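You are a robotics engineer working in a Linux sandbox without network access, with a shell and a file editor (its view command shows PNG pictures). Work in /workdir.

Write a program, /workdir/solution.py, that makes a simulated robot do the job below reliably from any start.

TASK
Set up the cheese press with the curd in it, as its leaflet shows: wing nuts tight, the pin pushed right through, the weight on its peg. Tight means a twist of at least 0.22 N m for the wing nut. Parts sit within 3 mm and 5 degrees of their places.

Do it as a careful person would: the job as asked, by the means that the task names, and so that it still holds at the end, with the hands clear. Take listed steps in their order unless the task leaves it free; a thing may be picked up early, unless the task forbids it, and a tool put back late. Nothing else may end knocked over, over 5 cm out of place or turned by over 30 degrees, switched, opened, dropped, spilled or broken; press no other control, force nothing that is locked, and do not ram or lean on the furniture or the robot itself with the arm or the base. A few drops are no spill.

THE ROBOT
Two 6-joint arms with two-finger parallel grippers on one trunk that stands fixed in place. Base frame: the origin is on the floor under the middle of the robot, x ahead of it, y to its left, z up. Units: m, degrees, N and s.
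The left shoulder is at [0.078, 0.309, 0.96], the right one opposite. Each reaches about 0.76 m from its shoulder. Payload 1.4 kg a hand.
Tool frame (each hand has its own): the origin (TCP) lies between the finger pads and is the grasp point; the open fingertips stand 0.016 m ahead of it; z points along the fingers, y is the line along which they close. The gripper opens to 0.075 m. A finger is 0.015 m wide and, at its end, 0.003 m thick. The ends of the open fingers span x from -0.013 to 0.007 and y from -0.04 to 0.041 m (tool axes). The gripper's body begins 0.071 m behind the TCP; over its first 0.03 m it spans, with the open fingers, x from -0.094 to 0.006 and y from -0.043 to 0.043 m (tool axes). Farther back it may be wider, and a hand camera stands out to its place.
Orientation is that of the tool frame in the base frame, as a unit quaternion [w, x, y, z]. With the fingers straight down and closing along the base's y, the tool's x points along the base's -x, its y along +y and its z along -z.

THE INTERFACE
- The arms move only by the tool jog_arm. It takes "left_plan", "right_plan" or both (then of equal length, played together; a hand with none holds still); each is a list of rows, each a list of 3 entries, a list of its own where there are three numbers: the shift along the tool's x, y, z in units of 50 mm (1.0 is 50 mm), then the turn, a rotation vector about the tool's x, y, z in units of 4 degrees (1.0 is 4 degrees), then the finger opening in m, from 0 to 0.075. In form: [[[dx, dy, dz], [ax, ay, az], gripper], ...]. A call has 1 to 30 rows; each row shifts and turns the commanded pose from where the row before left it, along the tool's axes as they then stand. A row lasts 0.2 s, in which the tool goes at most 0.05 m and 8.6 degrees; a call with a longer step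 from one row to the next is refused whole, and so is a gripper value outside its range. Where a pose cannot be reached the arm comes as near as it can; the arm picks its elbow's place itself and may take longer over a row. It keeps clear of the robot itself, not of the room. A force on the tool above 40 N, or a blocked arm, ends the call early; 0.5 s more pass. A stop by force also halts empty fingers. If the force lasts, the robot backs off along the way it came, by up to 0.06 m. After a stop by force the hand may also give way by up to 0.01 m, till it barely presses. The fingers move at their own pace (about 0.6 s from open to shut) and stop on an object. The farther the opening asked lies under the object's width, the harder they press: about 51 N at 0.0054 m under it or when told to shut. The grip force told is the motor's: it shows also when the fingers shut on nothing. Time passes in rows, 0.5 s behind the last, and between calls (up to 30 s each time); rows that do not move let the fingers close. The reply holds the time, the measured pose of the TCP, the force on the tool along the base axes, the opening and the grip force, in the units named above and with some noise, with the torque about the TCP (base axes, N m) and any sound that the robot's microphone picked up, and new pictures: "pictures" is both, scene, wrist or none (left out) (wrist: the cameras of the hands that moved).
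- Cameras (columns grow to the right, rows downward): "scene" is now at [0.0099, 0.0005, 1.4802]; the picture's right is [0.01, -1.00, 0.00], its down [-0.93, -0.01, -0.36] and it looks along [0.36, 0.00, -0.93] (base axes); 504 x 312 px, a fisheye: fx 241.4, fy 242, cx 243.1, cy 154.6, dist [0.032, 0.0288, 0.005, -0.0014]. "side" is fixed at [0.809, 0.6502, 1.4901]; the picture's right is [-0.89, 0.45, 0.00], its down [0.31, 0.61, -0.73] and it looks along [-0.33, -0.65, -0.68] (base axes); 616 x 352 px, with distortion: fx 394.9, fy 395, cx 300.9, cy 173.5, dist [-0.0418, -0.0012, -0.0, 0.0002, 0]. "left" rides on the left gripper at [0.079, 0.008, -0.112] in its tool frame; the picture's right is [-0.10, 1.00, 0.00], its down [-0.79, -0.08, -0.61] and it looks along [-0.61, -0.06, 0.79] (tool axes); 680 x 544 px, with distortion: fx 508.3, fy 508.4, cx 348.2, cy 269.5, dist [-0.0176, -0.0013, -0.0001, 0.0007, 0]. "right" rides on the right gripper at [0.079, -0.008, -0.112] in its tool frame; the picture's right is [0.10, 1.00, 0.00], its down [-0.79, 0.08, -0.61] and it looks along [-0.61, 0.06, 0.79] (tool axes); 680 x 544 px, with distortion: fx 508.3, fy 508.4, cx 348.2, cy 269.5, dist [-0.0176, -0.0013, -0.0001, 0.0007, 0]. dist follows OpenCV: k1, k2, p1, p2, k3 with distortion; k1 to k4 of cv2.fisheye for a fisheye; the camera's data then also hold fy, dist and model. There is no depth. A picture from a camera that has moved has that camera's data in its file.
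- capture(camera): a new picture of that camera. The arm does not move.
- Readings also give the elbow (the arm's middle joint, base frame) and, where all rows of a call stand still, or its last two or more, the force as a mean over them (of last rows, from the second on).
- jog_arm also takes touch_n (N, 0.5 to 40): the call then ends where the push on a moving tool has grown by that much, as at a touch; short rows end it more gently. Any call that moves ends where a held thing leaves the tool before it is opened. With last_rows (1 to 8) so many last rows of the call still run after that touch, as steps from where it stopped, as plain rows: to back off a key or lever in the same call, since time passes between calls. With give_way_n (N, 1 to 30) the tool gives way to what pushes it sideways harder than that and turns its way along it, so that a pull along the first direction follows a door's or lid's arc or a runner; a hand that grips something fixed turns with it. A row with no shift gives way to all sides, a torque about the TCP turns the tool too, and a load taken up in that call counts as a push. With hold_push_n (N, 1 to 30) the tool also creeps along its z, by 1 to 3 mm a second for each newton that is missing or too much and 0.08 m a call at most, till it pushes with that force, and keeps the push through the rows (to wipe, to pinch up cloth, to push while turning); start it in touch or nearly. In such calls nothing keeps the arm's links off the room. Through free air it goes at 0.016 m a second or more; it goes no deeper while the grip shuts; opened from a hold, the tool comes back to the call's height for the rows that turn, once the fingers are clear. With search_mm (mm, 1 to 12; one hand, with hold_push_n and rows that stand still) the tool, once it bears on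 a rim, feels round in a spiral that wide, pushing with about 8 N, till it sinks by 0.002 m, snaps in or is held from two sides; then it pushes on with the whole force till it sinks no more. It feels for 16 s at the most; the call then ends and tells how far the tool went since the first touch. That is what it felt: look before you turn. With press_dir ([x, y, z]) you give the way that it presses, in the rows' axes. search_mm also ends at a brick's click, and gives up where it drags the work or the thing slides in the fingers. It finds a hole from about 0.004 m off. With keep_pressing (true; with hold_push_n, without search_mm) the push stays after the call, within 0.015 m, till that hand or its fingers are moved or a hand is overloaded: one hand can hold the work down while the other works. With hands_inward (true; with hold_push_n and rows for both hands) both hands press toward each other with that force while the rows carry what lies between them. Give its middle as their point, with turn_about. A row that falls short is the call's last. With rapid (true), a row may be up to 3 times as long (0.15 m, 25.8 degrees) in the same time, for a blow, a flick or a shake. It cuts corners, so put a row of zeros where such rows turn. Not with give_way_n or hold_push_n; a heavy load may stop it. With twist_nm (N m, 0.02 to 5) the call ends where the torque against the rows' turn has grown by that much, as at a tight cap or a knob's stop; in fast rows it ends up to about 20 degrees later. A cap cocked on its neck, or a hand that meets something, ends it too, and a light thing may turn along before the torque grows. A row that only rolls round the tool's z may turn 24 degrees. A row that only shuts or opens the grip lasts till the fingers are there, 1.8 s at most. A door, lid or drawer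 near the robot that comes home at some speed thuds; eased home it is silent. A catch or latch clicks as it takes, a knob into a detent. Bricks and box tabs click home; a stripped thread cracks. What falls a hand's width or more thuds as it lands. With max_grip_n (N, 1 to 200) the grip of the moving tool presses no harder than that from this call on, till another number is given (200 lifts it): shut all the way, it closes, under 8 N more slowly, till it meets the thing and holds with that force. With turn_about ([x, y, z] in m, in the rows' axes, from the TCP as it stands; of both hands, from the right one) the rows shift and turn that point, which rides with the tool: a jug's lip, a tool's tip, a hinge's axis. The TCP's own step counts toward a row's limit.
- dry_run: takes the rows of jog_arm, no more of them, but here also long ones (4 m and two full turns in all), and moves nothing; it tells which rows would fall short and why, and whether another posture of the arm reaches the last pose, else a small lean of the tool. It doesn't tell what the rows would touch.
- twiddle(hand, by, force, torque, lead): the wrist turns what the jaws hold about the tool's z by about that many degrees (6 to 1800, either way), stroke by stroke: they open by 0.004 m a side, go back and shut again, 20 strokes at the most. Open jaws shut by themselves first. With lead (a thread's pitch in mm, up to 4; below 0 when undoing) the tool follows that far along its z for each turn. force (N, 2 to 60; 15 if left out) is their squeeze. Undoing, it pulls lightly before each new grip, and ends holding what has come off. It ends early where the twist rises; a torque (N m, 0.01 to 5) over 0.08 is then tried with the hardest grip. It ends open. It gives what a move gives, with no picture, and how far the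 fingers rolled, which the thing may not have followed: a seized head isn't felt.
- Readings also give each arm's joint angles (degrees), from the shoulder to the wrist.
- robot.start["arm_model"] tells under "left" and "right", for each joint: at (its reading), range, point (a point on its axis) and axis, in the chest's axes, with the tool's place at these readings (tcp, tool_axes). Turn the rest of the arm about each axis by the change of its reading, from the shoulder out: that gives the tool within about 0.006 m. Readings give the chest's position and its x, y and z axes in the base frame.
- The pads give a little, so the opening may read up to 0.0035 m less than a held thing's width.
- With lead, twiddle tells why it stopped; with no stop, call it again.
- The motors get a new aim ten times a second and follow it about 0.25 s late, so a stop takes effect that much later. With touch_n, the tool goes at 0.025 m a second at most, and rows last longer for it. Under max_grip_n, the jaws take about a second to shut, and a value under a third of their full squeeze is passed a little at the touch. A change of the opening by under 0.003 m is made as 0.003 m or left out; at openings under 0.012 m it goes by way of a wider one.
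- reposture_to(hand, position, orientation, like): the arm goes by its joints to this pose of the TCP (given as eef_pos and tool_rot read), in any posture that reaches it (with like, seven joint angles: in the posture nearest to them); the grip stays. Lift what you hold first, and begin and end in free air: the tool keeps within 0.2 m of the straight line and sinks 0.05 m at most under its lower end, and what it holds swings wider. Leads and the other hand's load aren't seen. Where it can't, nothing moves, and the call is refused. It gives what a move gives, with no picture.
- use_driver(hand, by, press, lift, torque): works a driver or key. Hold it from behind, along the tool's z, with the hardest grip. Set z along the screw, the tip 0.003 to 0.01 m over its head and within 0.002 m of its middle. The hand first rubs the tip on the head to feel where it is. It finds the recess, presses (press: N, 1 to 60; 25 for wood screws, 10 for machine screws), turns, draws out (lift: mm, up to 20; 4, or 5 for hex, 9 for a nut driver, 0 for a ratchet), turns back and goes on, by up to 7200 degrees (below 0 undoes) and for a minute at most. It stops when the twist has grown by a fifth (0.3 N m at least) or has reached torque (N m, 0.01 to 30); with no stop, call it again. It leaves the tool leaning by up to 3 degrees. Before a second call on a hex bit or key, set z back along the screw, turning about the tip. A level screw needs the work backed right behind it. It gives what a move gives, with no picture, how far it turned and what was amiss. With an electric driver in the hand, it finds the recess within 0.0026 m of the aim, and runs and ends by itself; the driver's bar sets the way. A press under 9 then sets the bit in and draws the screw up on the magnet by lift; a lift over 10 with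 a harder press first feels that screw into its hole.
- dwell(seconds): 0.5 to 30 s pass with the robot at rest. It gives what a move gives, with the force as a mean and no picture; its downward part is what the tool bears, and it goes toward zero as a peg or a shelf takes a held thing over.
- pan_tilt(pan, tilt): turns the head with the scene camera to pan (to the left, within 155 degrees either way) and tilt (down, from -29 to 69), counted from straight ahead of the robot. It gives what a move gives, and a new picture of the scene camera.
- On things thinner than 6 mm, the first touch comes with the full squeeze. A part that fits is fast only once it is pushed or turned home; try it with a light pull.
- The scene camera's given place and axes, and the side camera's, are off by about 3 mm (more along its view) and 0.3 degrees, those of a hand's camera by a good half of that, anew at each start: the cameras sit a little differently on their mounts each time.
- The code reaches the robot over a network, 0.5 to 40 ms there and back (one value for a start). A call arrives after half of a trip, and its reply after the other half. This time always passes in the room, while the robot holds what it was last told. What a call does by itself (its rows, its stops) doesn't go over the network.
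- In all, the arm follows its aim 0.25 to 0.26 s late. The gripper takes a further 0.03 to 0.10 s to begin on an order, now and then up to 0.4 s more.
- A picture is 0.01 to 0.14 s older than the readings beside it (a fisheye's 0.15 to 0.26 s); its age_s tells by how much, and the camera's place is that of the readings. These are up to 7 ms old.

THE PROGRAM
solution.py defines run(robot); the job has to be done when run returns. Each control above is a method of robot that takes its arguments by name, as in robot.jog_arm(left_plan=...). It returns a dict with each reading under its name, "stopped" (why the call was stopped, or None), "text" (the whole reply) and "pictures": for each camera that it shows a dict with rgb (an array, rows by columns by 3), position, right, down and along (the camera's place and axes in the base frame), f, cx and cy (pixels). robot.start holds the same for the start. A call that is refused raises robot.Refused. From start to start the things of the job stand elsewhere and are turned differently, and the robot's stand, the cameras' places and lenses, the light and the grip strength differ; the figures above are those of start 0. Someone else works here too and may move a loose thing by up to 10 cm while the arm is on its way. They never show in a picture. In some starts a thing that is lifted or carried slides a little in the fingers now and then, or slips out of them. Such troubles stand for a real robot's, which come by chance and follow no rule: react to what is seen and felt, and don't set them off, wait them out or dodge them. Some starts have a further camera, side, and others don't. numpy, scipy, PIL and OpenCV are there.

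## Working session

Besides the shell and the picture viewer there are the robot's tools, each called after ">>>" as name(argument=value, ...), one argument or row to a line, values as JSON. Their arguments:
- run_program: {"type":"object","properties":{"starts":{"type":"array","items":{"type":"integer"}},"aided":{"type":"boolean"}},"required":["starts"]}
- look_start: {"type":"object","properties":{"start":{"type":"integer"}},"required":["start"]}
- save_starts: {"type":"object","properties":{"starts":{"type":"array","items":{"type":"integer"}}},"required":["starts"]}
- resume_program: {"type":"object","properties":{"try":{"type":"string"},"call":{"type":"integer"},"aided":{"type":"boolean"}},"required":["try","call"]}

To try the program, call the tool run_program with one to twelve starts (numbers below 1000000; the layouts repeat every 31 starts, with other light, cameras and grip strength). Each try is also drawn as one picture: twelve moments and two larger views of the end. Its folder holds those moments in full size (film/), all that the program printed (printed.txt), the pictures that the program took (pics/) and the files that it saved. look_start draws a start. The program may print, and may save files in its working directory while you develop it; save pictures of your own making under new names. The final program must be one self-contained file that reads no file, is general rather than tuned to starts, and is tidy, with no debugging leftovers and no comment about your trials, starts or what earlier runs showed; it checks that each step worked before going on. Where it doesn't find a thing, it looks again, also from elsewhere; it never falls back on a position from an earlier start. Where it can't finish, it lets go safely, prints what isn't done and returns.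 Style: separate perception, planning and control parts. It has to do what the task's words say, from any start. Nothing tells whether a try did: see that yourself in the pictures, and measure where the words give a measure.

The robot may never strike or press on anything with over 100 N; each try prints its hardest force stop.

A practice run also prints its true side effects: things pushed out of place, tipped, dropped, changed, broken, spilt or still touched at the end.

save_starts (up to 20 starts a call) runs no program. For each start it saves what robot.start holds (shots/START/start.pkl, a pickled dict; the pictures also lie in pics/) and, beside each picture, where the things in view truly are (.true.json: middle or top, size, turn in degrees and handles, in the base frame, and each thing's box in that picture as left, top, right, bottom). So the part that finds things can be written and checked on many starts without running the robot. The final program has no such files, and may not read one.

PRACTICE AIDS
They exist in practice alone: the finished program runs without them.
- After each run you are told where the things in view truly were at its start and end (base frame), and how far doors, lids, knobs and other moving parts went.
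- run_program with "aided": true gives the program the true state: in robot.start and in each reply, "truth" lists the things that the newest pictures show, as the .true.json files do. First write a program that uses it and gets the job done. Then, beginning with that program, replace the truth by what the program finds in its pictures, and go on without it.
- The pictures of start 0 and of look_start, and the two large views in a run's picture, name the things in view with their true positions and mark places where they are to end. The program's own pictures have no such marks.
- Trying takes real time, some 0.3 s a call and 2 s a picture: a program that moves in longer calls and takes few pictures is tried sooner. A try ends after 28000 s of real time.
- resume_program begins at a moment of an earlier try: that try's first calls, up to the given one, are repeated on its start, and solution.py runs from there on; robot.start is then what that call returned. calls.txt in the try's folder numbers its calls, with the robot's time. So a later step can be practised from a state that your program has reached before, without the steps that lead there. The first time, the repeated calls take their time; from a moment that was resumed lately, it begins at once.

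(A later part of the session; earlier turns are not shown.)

>>> run_program(
  starts=[60,91,122,145,152],
)

```text
start 60: the program ran to its end; ended at 645 s after 280 calls; force stops 0; side effects: none; picture: runs/072_start60/film.png
truly, at the start (base frame, m): cheese press base middle [0.509, -0.081, 0.817], turned -154.0 degrees; whey dish middle [0.678, 0.372, 0.757], turned -4.0 degrees; cheese mould middle [0.602, 0.136, 0.776], turned -128.0 degrees; cheese curd middle [0.54, 0.23, 0.77], turned 95.0 degrees; round follower middle [0.504, 0.116, 0.763], turned 111.0 degrees; press pillar middle [0.689, 0.106, 0.796], turned -127.0 degrees; press pillar middle [0.396, 0.427, 0.753], turned -1.0 degrees; press bridge middle [0.597, -0.459, 0.78], turned 96.0 degrees; press plunger middle [0.482, 0.395, 0.749], turned 173.0 degrees; press lever middle [0.729, -0.277, 0.764], turned 84.0 degrees; pivot pin middle [0.391, -0.316, 0.753], turned -124.0 degrees; iron weight middle [0.461, -0.47, 0.764], turned -90.0 degrees; wing nut middle [0.504, -0.258, 0.752], turned -107.0 degrees; wing nut middle [0.506, -0.381, 0.759], turned -90.0 degrees; lever board middle [0.551, -0.399, 0.745], turned -90.0 degrees; curd board middle [0.545, 0.23, 0.753], turned -90.0 degrees
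truly, at the end (base frame, m): cheese press base middle [0.418, -0.063, 0.817], turned -100.0 degrees; whey dish middle [0.678, 0.372, 0.757], turned -4.0 degrees; cheese mould middle [0.602, 0.136, 0.776], turned -128.0 degrees; cheese curd middle [0.54, 0.23, 0.77], turned 95.0 degrees; round follower middle [0.504, 0.116, 0.763], turned 111.0 degrees; press pillar middle [0.689, 0.106, 0.796], turned -127.0 degrees; press pillar middle [0.396, 0.427, 0.753], turned -1.0 degrees; press bridge middle [0.589, -0.463, 0.78], turned 98.0 degrees; press plunger middle [0.482, 0.395, 0.749], turned 173.0 degrees; press lever middle [0.6, -0.211, 0.759], turned 161.0 degrees; pivot pin middle [0.377, -0.325, 0.752], turned -145.0 degrees; iron weight middle [0.454, -0.477, 0.764], turned -89.0 degrees; wing nut middle [0.503, -0.261, 0.75], turned -111.0 degrees; wing nut middle [0.496, -0.388, 0.759], turned -89.0 degrees; lever board middle [0.541, -0.405, 0.745], turned -89.0 degrees; curd board middle [0.545, 0.23, 0.753], turned -90.0 degrees
END True 0

start 91: the program ran to its end; ended at 334 s after 149 calls; force stops 0; side effects: none; picture: runs/072_start91/film.png
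truly, at the start (base frame, m): cheese press base middle [0.509, -0.081, 0.817], turned -154.0 degrees; whey dish middle [0.678, 0.372, 0.757], turned -4.0 degrees; cheese mould middle [0.602, 0.136, 0.776], turned -128.0 degrees; cheese curd middle [0.54, 0.23, 0.77], turned 95.0 degrees; round follower middle [0.504, 0.116, 0.763], turned 111.0 degrees; press pillar middle [0.689, 0.106, 0.796], turned -127.0 degrees; press pillar middle [0.396, 0.427, 0.753], turned -1.0 degrees; press bridge middle [0.597, -0.459, 0.78], turned 96.0 degrees; press plunger middle [0.482, 0.395, 0.749], turned 173.0 degrees; press lever middle [0.729, -0.277, 0.764], turned 84.0 degrees; pivot pin middle [0.391, -0.316, 0.753], turned -124.0 degrees; iron weight middle [0.461, -0.47, 0.764], turned -90.0 degrees; wing nut middle [0.504, -0.258, 0.752], turned -107.0 degrees; wing nut middle [0.506, -0.381, 0.759], turned -90.0 degrees; curd board middle [0.545, 0.23, 0.753], turned -90.0 degrees; lever board middle [0.551, -0.399, 0.745], turned -90.0 degrees
truly, at the end (base frame, m): cheese press base middle [0.4, -0.037, 0.817], turned -89.0 degrees; whey dish middle [0.679, 0.374, 0.757], turned -6.0 degrees; cheese mould middle [0.595, 0.14, 0.776], turned -130.0 degrees; cheese curd middle [0.536, 0.238, 0.77], turned 93.0 degrees; round follower middle [0.475, 0.141, 0.763], turned 90.0 degrees; press pillar middle [0.676, 0.108, 0.796], turned -131.0 degrees; press pillar middle [0.396, 0.427, 0.753], turned -1.0 degrees; press bridge middle [0.597, -0.459, 0.78], turned 96.0 degrees; press plunger middle [0.483, 0.404, 0.749], turned 172.0 degrees; press lever middle [0.626, -0.184, 0.759], turned 168.0 degrees; pivot pin middle [0.391, -0.316, 0.753], turned -124.0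 degrees; iron weight middle [0.461, -0.47, 0.764], turned -90.0 degrees; wing nut middle [0.504, -0.258, 0.752], turned -107.0 degrees; wing nut middle [0.506, -0.381, 0.759], turned -90.0 degrees; curd board middle [0.539, 0.241, 0.753], turned -93.0 degrees; lever board middle [0.551, -0.399, 0.745], turned -90.0 degrees
END True 0

start 122: the program ran to its end; ended at 681 s after 295 calls; force stops 0; side effects: none; picture: runs/072_start122/film.png
truly, at the start (base frame, m): cheese press base middle [0.509, -0.081, 0.817], turned -154.0 degrees; whey dish middle [0.678, 0.372, 0.757], turned -4.0 degrees; cheese mould middle [0.602, 0.136, 0.776], turned -128.0 degrees; cheese curd middle [0.54, 0.23, 0.77], turned 95.0 degrees; round follower middle [0.504, 0.116, 0.763], turned 111.0 degrees; press pillar middle [0.689, 0.106, 0.796], turned -127.0 degrees; press pillar middle [0.396, 0.427, 0.753], turned -1.0 degrees; press bridge middle [0.597, -0.459, 0.78], turned 96.0 degrees; press plunger middle [0.482, 0.395, 0.749], turned 173.0 degrees; press lever middle [0.729, -0.277, 0.764], turned 84.0 degrees; pivot pin middle [0.391, -0.316, 0.753], turned -124.0 degrees; iron weight middle [0.461, -0.47, 0.764], turned -90.0 degrees; wing nut middle [0.504, -0.258, 0.752], turned -107.0 degrees; wing nut middle [0.506, -0.381, 0.759], turned -90.0 degrees; lever board middle [0.551, -0.399, 0.745], turned -90.0 degrees; curd board middle [0.545, 0.23, 0.753], turned -90.0 degrees
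truly, at the end (base frame, m): cheese press base middle [0.406, -0.067, 0.817], turned -97.0 degrees; whey dish middle [0.678, 0.372, 0.757], turned -4.0 degrees; cheese mould middle [0.602, 0.136, 0.776], turned -128.0 degrees; cheese curd middle [0.54, 0.23, 0.77], turned 95.0 degrees; round follower middle [0.504, 0.116, 0.763], turned 111.0 degrees; press pillar middle [0.689, 0.106, 0.796], turned -127.0 degrees; press pillar middle [0.396, 0.427, 0.753], turned -1.0 degrees; press bridge middle [0.578, -0.467, 0.78], turned 100.0 degrees; press plunger middle [0.482, 0.395, 0.749], turned 173.0 degrees; press lever middle [0.467, -0.42, 0.777], turned 149.0 degrees; pivot pin middle [0.354, -0.334, 0.748], turned -171.0 degrees; iron weight middle [0.443, -0.485, 0.764], turned -86.0 degrees; wing nut middle [0.502, -0.261, 0.749], turned -117.0 degrees; wing nut middle [0.482, -0.395, 0.759], turned -87.0 degrees; lever board middle [0.528, -0.41, 0.745], turned -86.0 degrees; curd board middle [0.545, 0.23, 0.753], turned -90.0 degrees
END True 0

start 145: the program ran to its end; ended at 375 s after 156 calls; force stops 0; side effects: none; picture: runs/072_start145/film.png
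truly, at the start (base frame, m): cheese press base middle [0.464, 0.026, 0.817], turned 1.0 degrees; whey dish middle [0.584, 0.382, 0.759], turned -96.0 degrees; cheese mould middle [0.524, 0.251, 0.776], turned -121.0 degrees; cheese curd middle [0.405, 0.371, 0.77], turned 144.0 degrees; round follower middle [0.321, 0.324, 0.763], turned 5.0 degrees; press pillar middle [0.651, 0.305, 0.753], turned -83.0 degrees; press pillar middle [0.457, 0.459, 0.796], turned 104.0 degrees; press bridge middle [0.494, -0.197, 0.78], turned 96.0 degrees; press plunger middle [0.379, 0.218, 0.779], turned -112.0 degrees; press lever middle [0.632, -0.255, 0.747], turned -97.0 degrees; pivot pin middle [0.319, -0.208, 0.758], turned -179.0 degrees; iron weight middle [0.335, -0.406, 0.762], turned -163.0 degrees; wing nut middle [0.401, -0.17, 0.759], turned 69.0 degrees; wing nut middle [0.408, -0.345, 0.759], turned -1.0 degrees; curd board middle [0.437, 0.332, 0.753], turned -88.0 degrees; lever board middle [0.432, -0.278, 0.745], turned -96.0 degrees
truly, at the end (base frame, m): cheese press base middle [0.411, 0.08, 0.817], turned 16.0 degrees; whey dish middle [0.584, 0.382, 0.759], turned -96.0 degrees; cheese mould middle [0.524, 0.251, 0.776], turned -121.0 degrees; cheese curd middle [0.405, 0.371, 0.77], turned 144.0 degrees; round follower middle [0.321, 0.324, 0.763], turned 5.0 degrees; press pillar middle [0.651, 0.305, 0.753], turned -83.0 degrees; press pillar middle [0.457, 0.459, 0.796], turned 104.0 degrees; press bridge middle [0.494, -0.197, 0.78], turned 96.0 degrees; press plunger middle [0.379, 0.218, 0.779], turned -112.0 degrees; press lever middle [0.431, -0.05, 0.759], turned 13.0 degrees; pivot pin middle [0.315, -0.207, 0.758], turned -179.0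 degrees; iron weight middle [0.335, -0.406, 0.762], turned -163.0 degrees; wing nut middle [0.401, -0.17, 0.759], turned 69.0 degrees; wing nut middle [0.408, -0.345, 0.759], turned -1.0 degrees; curd board middle [0.437, 0.332, 0.753], turned -88.0 degrees; lever board middle [0.432, -0.278, 0.745], turned -96.0 degrees
END True 1

start 152: the program ran to its end; ended at 621 s after 230 calls; force stops 0; side effects: none; picture: runs/072_start152/film.png
truly, at the start (base frame, m): cheese press base middle [0.529, -0.019, 0.817], turned 150.0 degrees; whey dish middle [0.617, 0.46, 0.758], turned 126.0 degrees; cheese mould middle [0.642, 0.213, 0.776], turned -57.0 degrees; cheese curd middle [0.373, 0.384, 0.77], turned 123.0 degrees; round follower middle [0.437, 0.255, 0.763], turned 89.0 degrees; press pillar middle [0.557, 0.289, 0.796], turned -84.0 degrees; press pillar middle [0.495, 0.472, 0.786], turned -152.0 degrees; press bridge middle [0.564, -0.292, 0.78], turned -108.0 degrees; press plunger middle [0.361, 0.281, 0.779], turned 89.0 degrees; press lever middle [0.692, -0.302, 0.747], turned 89.0 degrees; pivot pin middle [0.373, -0.273, 0.758], turned 150.0 degrees; iron weight middle [0.388, -0.357, 0.764], turned -15.0 degrees; wing nut middle [0.433, -0.216, 0.759], turned 179.0 degrees; wing nut middle [0.46, -0.316, 0.759], turned -88.0 degrees; curd board middle [0.491, 0.327, 0.753], turned -90.0 degrees; lever board middle [0.505, -0.332, 0.745], turned -88.0 degrees
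truly, at the end (base frame, m): cheese press base middle [0.408, -0.01, 0.817], turned 111.0 degrees; whey dish middle [0.617, 0.46, 0.758], turned 126.0 degrees; cheese mould middle [0.642, 0.213, 0.776], turned -57.0 degrees; cheese curd middle [0.373, 0.384, 0.77], turned 123.0 degrees; round follower middle [0.437, 0.255, 0.763], turned 89.0 degrees; press pillar middle [0.557, 0.289, 0.796], turned -84.0 degrees; press pillar middle [0.495, 0.472, 0.786], turned -152.0 degrees; press bridge middle [0.516, -0.306, 0.78], turned -103.0 degrees; press plunger middle [0.361, 0.281, 0.779], turned 89.0 degrees; press lever middle [0.636, -0.312, 0.747], turned 97.0 degrees; pivot pin middle [0.325, -0.302, 0.758], turned 155.0 degrees; iron weight middle [0.346, -0.384, 0.764], turned -10.0 degrees; wing nut middle [0.38, -0.24, 0.759], turned -177.0 degrees; wing nut middle [0.414, -0.338, 0.759], turned -83.0 degrees; lever board middle [0.461, -0.351, 0.745], turned -83.0 degrees; curd board middle [0.491, 0.327, 0.753], turned -90.0 degrees
END False 2
```

```bash
cd /workdir; for s in 60 91 122 145 152; do echo "== $s"; awk '/CK 3reach/{p=1} p' runs/072_start$s/log.txt | grep -v "stroke\|anchor\|settle\|stops so\|inspect base\|CK" | awk '!/catch lever/ || prev ~ /grip/ {print} {prev=$0}' | tr -s ' ' | cut -c1-120 | head -24; done
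```

```text
== 60
272 inspect lever True at [ 729.1 -277.1 764.7] yaw 83.5 tilt 17.0
272 plan lever right pinch 41 cost 29.9 tilt 58 -> stage
299 reach False miss [ -9.7 1.9 -26.9]
310 inspect lever True at [ 735.6 -279.1 748.5] yaw 84.4 tilt 90.6
310 plan NONE
310 rake lever right cost 74.4 at [ 89.9 -15. -3. ] way [-79.1 -12.1 0. ] q [ 13.5 80.4 58.4 -22.5 94.2 -87.7] tilt 65
393 reach True miss [-0.6 -2.1 1.7]
396 haul miss [2. 0.7 3.2] tip [ 745.7 -184.3 754.9]
400 haul miss [4.1 2.6 3.2] tip [ 668.7 -194.3 755.2]
422 inspect lever True at [ 733.5 -270.2 749.5] yaw 127.4 tilt 89.2
422 plan lever right pinch 84 cost 43.2 tilt 26 -> stage
532 reach False miss [ -1.9 -2.7 -20.9]
545 v48 catch board 0.83 moved [-11.9 -6.4 -0. ]
545 inspect lever True at [ 718.9 -265.3 746.9] yaw 137.2 tilt 90.0
545 plan lever right pinch 85 cost 49.3 tilt 32 -> stage
584 reach True miss [-0.9 1.3 -1. ]
586 grip right gap 21.1 force 39.2
588 v53 catch lever 0.72 moved [-0.6 1.5 -3.2]
593 v54 lever fit 0.78 moved [1.3 0.3 0.7]
610 inspect lever True at [ 549.9 -306.6 757.8] yaw 172.1 tilt 89.1
610 plan lever right pinch 41 cost 21.6 tilt 22 -> stage
627 reach True miss [ 0.2 -0.4 0. ]
629 grip right gap 6.7 force 42.5
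632 v59 catch lever 0.85 moved [-0. 1.4 0.7]
== 91
282 inspect lever True at [ 731.2 -277.8 764.6] yaw 83.5 tilt 15.8
282 plan lever right pinch 42 cost 24.6 tilt 52 -> stage
302 reach True miss [-1.8 1. 0.3]
304 grip right gap 6.6 force 43.4
306 v23 catch lever 0.74 moved [-2.2 0.8 0.5]
314 v24 lever fit 0.84 moved [0.5 3.4 1.6]
334 inspect lever True at [ 627.6 -184.7 759. ] yaw 168.5 tilt 0.0
334 plan lever right pinch 1 cost 3.4 tilt 30
334 DIRECT
334 END True 0
== 122
394 inspect lever True at [ 732.4 -277.1 764.5] yaw 83.4 tilt 16.8
394 plan lever right pinch 42 cost 28.4 tilt 58 -> stage
423 reach False miss [ -2.2 -3.8 -32.7]
435 inspect lever True at [ 756.5 -280.3 747. ] yaw 85.2 tilt 90.0
435 plan NONE
435 rake lever right cost 85.4 at [94.9 10.8 40.9] way [-79.1 -12.2 0. ] q [ 13.6 87.3 45.7 -16.4 94.1 -87.6] tilt 65
476 reach True miss [ 1.2 -0.2 0.1]
478 haul miss [1.2 0.3 5.4] tip [ 784.9 -186.7 752.2]
482 haul miss [3.8 4.5 6.1] tip [ 708.5 -194.4 753.1]
496 inspect lever True at [ 741.8 -275.5 741.5] yaw 116.2 tilt 88.3
496 plan NONE
496 rake lever right cost 127.1 at [80.3 14.9 25.1] way [-79.1 -12. 0. ] q [ 13.7 69.1 66.5 0.9 93.3 -86.1] tilt 45
537 reach True miss [ 1.8 -0.4 0. ]
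539 haul miss [0.7 0.2 4.9] tip [ 704.9 -204.3 755.2]
543 haul miss [1.9 5.6 2.8] tip [ 627.2 -210.6 753.2]
554 v44 catch board 0.76 moved [-26.1 -11.1 -0.1]
554 inspect lever True at [ 693.9 -257.2 747. ] yaw 152.1 tilt 90.0
554 plan lever right pinch 85 cost 41.0 tilt 26 -> stage
610 reach True miss [ 0.3 0.3 -0.9]
611 grip right gap 21.2 force 39.2
614 v51 catch lever 0.72 moved [-2.3 0.1 -0.7]
620 v52 lever fit 0.74 moved [1.7 2.3 0.3]
638 inspect lever True at [534.8 -83.2 747. ] yaw -103.4 tilt 90.0
638 plan lever right pinch 17 cost 26.8 tilt 38 -> stage
== 145
156 inspect lever True at [ 633.8 -255.9 747.5] yaw -96.7 tilt 89.5
156 plan lever right pinch 54 cost 36.0 tilt 13 -> stage
195 reach True miss [-1.2 0.5 -0.9]
197 grip right gap 21.5 force 36.3
199 v10 catch lever 0.79 moved [ 4. 3.3 -8. ]
206 !! While lever: the lever is not in the hand as it should be <pick>.
226 inspect lever True at [ 633.5 -256.3 747. ] yaw -96.9 tilt 90.0
226 plan lever right pinch 55 cost 31.5 tilt 15 -> stage
269 reach True miss [-0.8 -0. -0.6]
271 grip right gap 21.2 force 36.6
273 v16 catch lever 0.81 moved [ 0.2 0.5 -0.2]
279 v17 lever fit 0.69 moved [-0.2 -0.8 0.9]
299 inspect lever True at [414.6 -41.5 747. ] yaw -161.9 tilt 90.0
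299 plan lever right pinch 41 cost 20.6 tilt 23 -> stage
339 reach True miss [-1. -0.2 0.2]
341 grip right gap 6.7 force 46.3
343 v23 catch lever 0.74 moved [-0.4 0.2 -0.3]
355 v24 lever fit 0.78 moved [ 0.4 -0.5 0.2]
375 inspect lever True at [432.1 -50.5 759. ] yaw 12.8 tilt 0.0
375 plan lever left pinch 1 cost 2.7 tilt 22
375 DIRECT
375 END True 1
== 152
304 inspect lever True at [ 692.7 -303.7 743.8] yaw 88.1 tilt 90.7
304 plan NONE
304 rake lever right cost 112.5 at [94.5 10.9 40.9] way [-79.3 -10.9 0. ] q [ 12.7 70.3 57.3 13.1 93.1 -86.3] tilt 40
349 reach True miss [-1.3 -0.3 1.3]
352 haul miss [-1.8 0.1 0.4] tip [ 720. -202.2 746.2]
356 haul miss [ 8.7 2.1 -0.8] tip [ 651.7 -210.8 745.5]
370 v22 catch board 0.73 moved [-46.6 -21.5 -0.1]
370 inspect lever True at [ 617. -317.2 766.9] yaw 97.3 tilt 47.8
370 plan lever right pinch 13 cost 15.7 tilt 48 -> stage
386 reach False miss [ -4. 4. -60.7]
399 inspect lever True at [ 622.5 -321.8 753.2] yaw 96.4 tilt 93.6
399 plan lever right pinch 69 cost 50.1 tilt 19 -> stage
443 reach True miss [-0. 0.5 -2.8]
446 grip right gap 0.0 force 0.1
454 !! While lever: the lever is not in the hand as it should be <pick>.
480 inspect lever True at [ 637.5 -316.6 747. ] yaw 96.9 tilt 90.0
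480 plan NONE
480 rake lever right cost 113.6 at [-82.1 15. 24.9] way [-78.9 12.9 0. ] q [ -4.3 63.5 60.1 32. 92.2 -85.5] tilt 25
521 reach True miss [ 0.5 0.2 -1.3]
523 haul miss [-4.1 0.7 -0.7] tip [ 649.5 -391.8 751. ]
527 haul miss [ 4.8 -4.3 -4.1] tip [ 580.1 -383.9 747.9]
541 inspect lever True at [ 624.2 -316.4 760.6] yaw 96.7 tilt 40.4
541 plan lever right pinch 18 cost 22.1 tilt 25 -> stage
555 reach False miss [ -5. -0. -42.8]
```

```bash
cd /workdir && ls && wc -l src/* && cat build.sh && ls runs | tail -20 && df -h . | tail -1 && free -m
```

```text
__pycache__
build.sh
ck
dev
lg
pics
runs
shots
solution.py
src
start0
tmp
   288 src/00_head.py
   119 src/10_parts.py
    98 src/15_chain.py
   166 src/20_frames.py
   274 src/22_view.py
   306 src/24_search.py
   260 src/26_scene.py
   181 src/50_space.py
   642 src/52_moves.py
   322 src/70_rig.py
   565 src/80_hands.py
   217 src/90_job.py
  3438 total
#!/bin/bash
# usage: build.sh [extra files...]  -> solution.py (src + extras); lib.py is src only
cd /workdir; cat src/*.py > dev/lib.py; cat src/*.py dev/harness.py > dev/hlib.py; cat src/*.py "$@" > solution.py; python -m py_compile solution.py
069_start112
070_start124
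070_start126
070_start132
070_start134
070_start145
070_start147
070_start148
070_start149
070_start152
070_start153
071_start122
071_start29
071_start60
071_start91
072_start122
072_start145
072_start152
072_start60
072_start91
/dev/vda        252G  3.0G   79G   4% /
               total        used        free      shared  buff/cache   available
Mem:            3983         341        3480          13         391        3642
Swap:              0           0           0
```

```bash
cd /workdir && cat src/90_job*
```

```text
# ======================================================================================
# The job
# ======================================================================================

class Job:
    """The leaflet's steps, each checked and tried again if it goes wrong."""

    TRIES = 5
    HEAD_TURNS = ((0, 62), (8, 55), (-8, 68))

    def __init__(self, robot):
        self.hands, self.seats = Hands(robot), seats()
        self.rig, self.scene = self.hands.rig, self.hands.scene
        self.done = self.mishaps = 0

    def steps(self):
        """Pairs of a step's name and of what does it."""
        means = {"curd": ("laying in", self.lay_in), "nut": ("tightening", self.tighten),
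                 "pin": ("pushing through", self.push_through), "weight": ("hanging", self.hang)}
        steps = [("finding the parts", self.survey), ("clearing the base", self.clear_base),
                 ("bringing the base within reach", self.bring_base)]
        for seat in self.seats:
            doing, step = means.get(seat.kind, ("fitting", self.install))
            steps.append((f"{doing} the {seat.kind}", functools.partial(step, seat)))
        return steps + [("taking the hands clear", self.hands.park)]

    def attempt(self, name, step):
        for _ in range(self.TRIES):
            try:
                step()
                return True
            except (Trouble, ValueError) as trouble:
                print(f"While {name}: {trouble}.")
                self.mishaps += 1
                self.recover()
        return False

    def recover(self):
        """Empties and parks the hands, and finds the press again."""
        for _ in range(3):
            try:
                self.hands.disengage()
                if self.done:
                    self.find_base()
                for hand, arm in self.hands.arms.items():
                    if self.scene.held(hand):
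                        self.hands.unload(arm)
                return self.hands.park()
            except (Trouble, ValueError) as trouble:
                print(f"While clearing up: {trouble}.")

    # ---- Finding things ----

    def survey(self):
        hands, scene = self.hands, self.scene
        scene.unseen_height = 0.16
        hands.park()
        head_view = self.rig.look_from_head(*self.HEAD_TURNS[self.mishaps % 3])
        scene.learn_table(head_view)
        scene.learn_things(head_view, hands.look_round(8))
        if not scene.all("base"):
            raise Trouble("the base is not to be seen")
        scene.unseen_height = 0
        for thing in scene.things:
            thing.recentre()

    def review(self):
        """Looks over the whole table again, for what has been missed, moved or dropped."""
        self.hands.park()
        self.scene.unseen_height = 0.12
        try:
            views = self.hands.look_round(7)
        finally:
            self.scene.unseen_height = 0
        self.scene.review(views)

    def find(self, kind, place):
        """The loose part of a kind that lies nearest to a place, seen from close by."""
        for _ in range(3):
            for thing in sorted(set(self.scene.all(kind)) & set(self.scene.loose()), key=lambda t: norm(t.middle() - place)):
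                if self.hands.inspect(thing, 0.04) or self.hands.inspect(thing, 0.14):
                    return thing
                self.scene.things.remove(thing)
            self.review()
        raise Trouble(f"the {kind} is not to be seen")

    def find_base(self):
        base, = self.scene.all("base")
        if not any(self.hands.inspect(base, radius) for radius in (0.06, 0.15, 0.15)):
            raise Trouble("the base is not to be seen")

    # ---- The steps ----

    def clear_base(self):
        """Puts aside what lies on the base."""
        for kind, place in [(thing.kind, thing.middle()) for thing in self.scene.on_base()]:
            thing = self.find(kind, place)
            mover = Mover(self.scene, self.hands.parked(), thing)
            stage = mover.staging()
            take, = mover.takes(thing.pose()[None], stage)
            if take.hand and thing in self.scene.on_base():
                if not self.hands.pick(thing, take):
                    raise Trouble(f"the {kind} has been moved")
                self.hands.put_down(self.hands.arms[take.hand], stage)

    def bring_base(self):
        base, = self.scene.all("base")
        drag = Drag(self.scene, base)
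        for _ in range(12):
            for rod, way, after in drag.plan(self.scene.loose()):
                take = drag.grasp(self.hands.parked(), rod, way, after)
                if take.hand:
                    break
            else:
                return
            self.hands.drag(base, take, way, after)
            self.hands.park()
            self.find_base()

    def fetch(self, seat):
        """Takes a part in a way in which it reaches its seat; tells the arm that holds it."""
        hands, scene = self.hands, self.scene
        host = scene.all(seat.host)[0]
        place = carry(host.pose(), seat.pose[:3, 3])
        for _ in range(6):
            thing = self.find(seat.kind, place)
            take, goal = Mover(scene, hands.parked(), thing).plan(goal_of(seat, host.pose()))
            raking = Raking(scene, hands.parked(), thing)
            if raking.better_than(take):
                hands.rake(thing, *raking.best())
            elif not take.hand:
                raise Trouble(f"no hand can take the {seat.kind}")
            elif hands.pick(thing, take):
                if goal.exact:
                    return hands.arms[take.hand]
                hands.put_down(hands.arms[take.hand], goal)
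            place = thing.middle()
        raise Trouble(f"the {seat.kind} cannot be brought to its place")

    def install(self, seat):
        """Brings a part into its seat, unless an earlier try has left it there."""
        hands, (base,) = self.hands, self.scene.all("base")
        base.assume(levelled(base.pose()), STANDING)
        if seat.tried and hands.examine(seat):
            return
        arm = self.fetch(seat)
        hands.present(arm, seat)
        (hands.insert_pin if seat.kind == "pin" else hands.insert)(arm)
        hands.leave(arm)

    def lay_in(self, seat):
        """The curd may hop aside as it lands, and is then nudged to the middle of the mould."""
        self.install(seat)
        seat.thing.assume(seat.pose, spread_of([3, 3, 0.1], 0.1), seat.thing.parent)
        hands, take = self.hands, self.take_round(seat.thing, [CURD_TOUCH])
        hands.park(hands.arms[other_than(take.hand)])
        for allowed in np.linspace(2, 2.8, 6) * MM:
            ways = hands.peer(hands.arms[take.hand], seat.thing)
            if norm(ways).max() < allowed:
                return
            hands.nudge(seat.thing, take, ways.mean(axis=0))

    def tighten(self, seat):
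        """Screws a nut down, and tries the other one again, under which the bridge may have settled."""
        self.install(seat)
        for rod in [other for other in reversed(self.seats) if other.kind == "nut" and other.thing]:
            turning = Turning(self.scene, self.hands.parked(), rod)
            if not any(self.hands.screw(rod.thing, *turning.take(rod.thing)) for _ in range(100)):
                raise Trouble("a nut does not get tight")

    def checks(self, seat):
        """Fits a part, and then yields it each time that it has been looked at again."""
        if not seat.tried:
            self.install(seat)
        for _ in range(5):
            self.install(seat)
            yield seat.thing
        raise Trouble(f"the {seat.kind} does not get right to its place")

    def take_round(self, part, pinches):
        for take in takes_round(self.scene, self.hands.parked(), part, pinches):
            self.scene.failed_takes.append(part.pose() @ take.take)
            return take
        raise Trouble(f"no hand gets round the {part.kind}")

    def push_through(self, seat):
        for pin in self.checks(seat):
            if seat.lift() < THROUGH:
                return
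            if seat.lift() < IN_SPAN:
                self.hands.squeeze_pin(seat, self.take_round(pin.parent, [squeezing(seat.lift())]))
                continue
            take, = Mover(self.scene, self.hands.parked(), pin).takes(pin.pose()[None], goal_of(seat, pin.parent.pose()))
            if take.hand:
                self.hands.resume_pin(seat, take)

    def hang(self, seat):
        """The lever has play in its fork, so it is swung to the middle by its weight."""
        for weight in self.checks(seat):
            base = self.scene.all("base")[0].pose()
            aside = carry(inverse(base), weight.middle())[1]
            if abs(aside) < 0.0025:
                return
            self.hands.swing_lever(weight, self.take_round(weight, PINCHES["weight"]), -aside * base[:3, 1])


def run(robot):
    job = Job(robot)
    steps = job.steps()
    while job.done < len(steps) and job.attempt(*steps[job.done]):
        job.done += 1
    if job.done < len(steps):
        print("Not done: " + ", ".join(name for name, _ in steps[job.done:]) + ".")
    else:
        print("The press is set up.")
```

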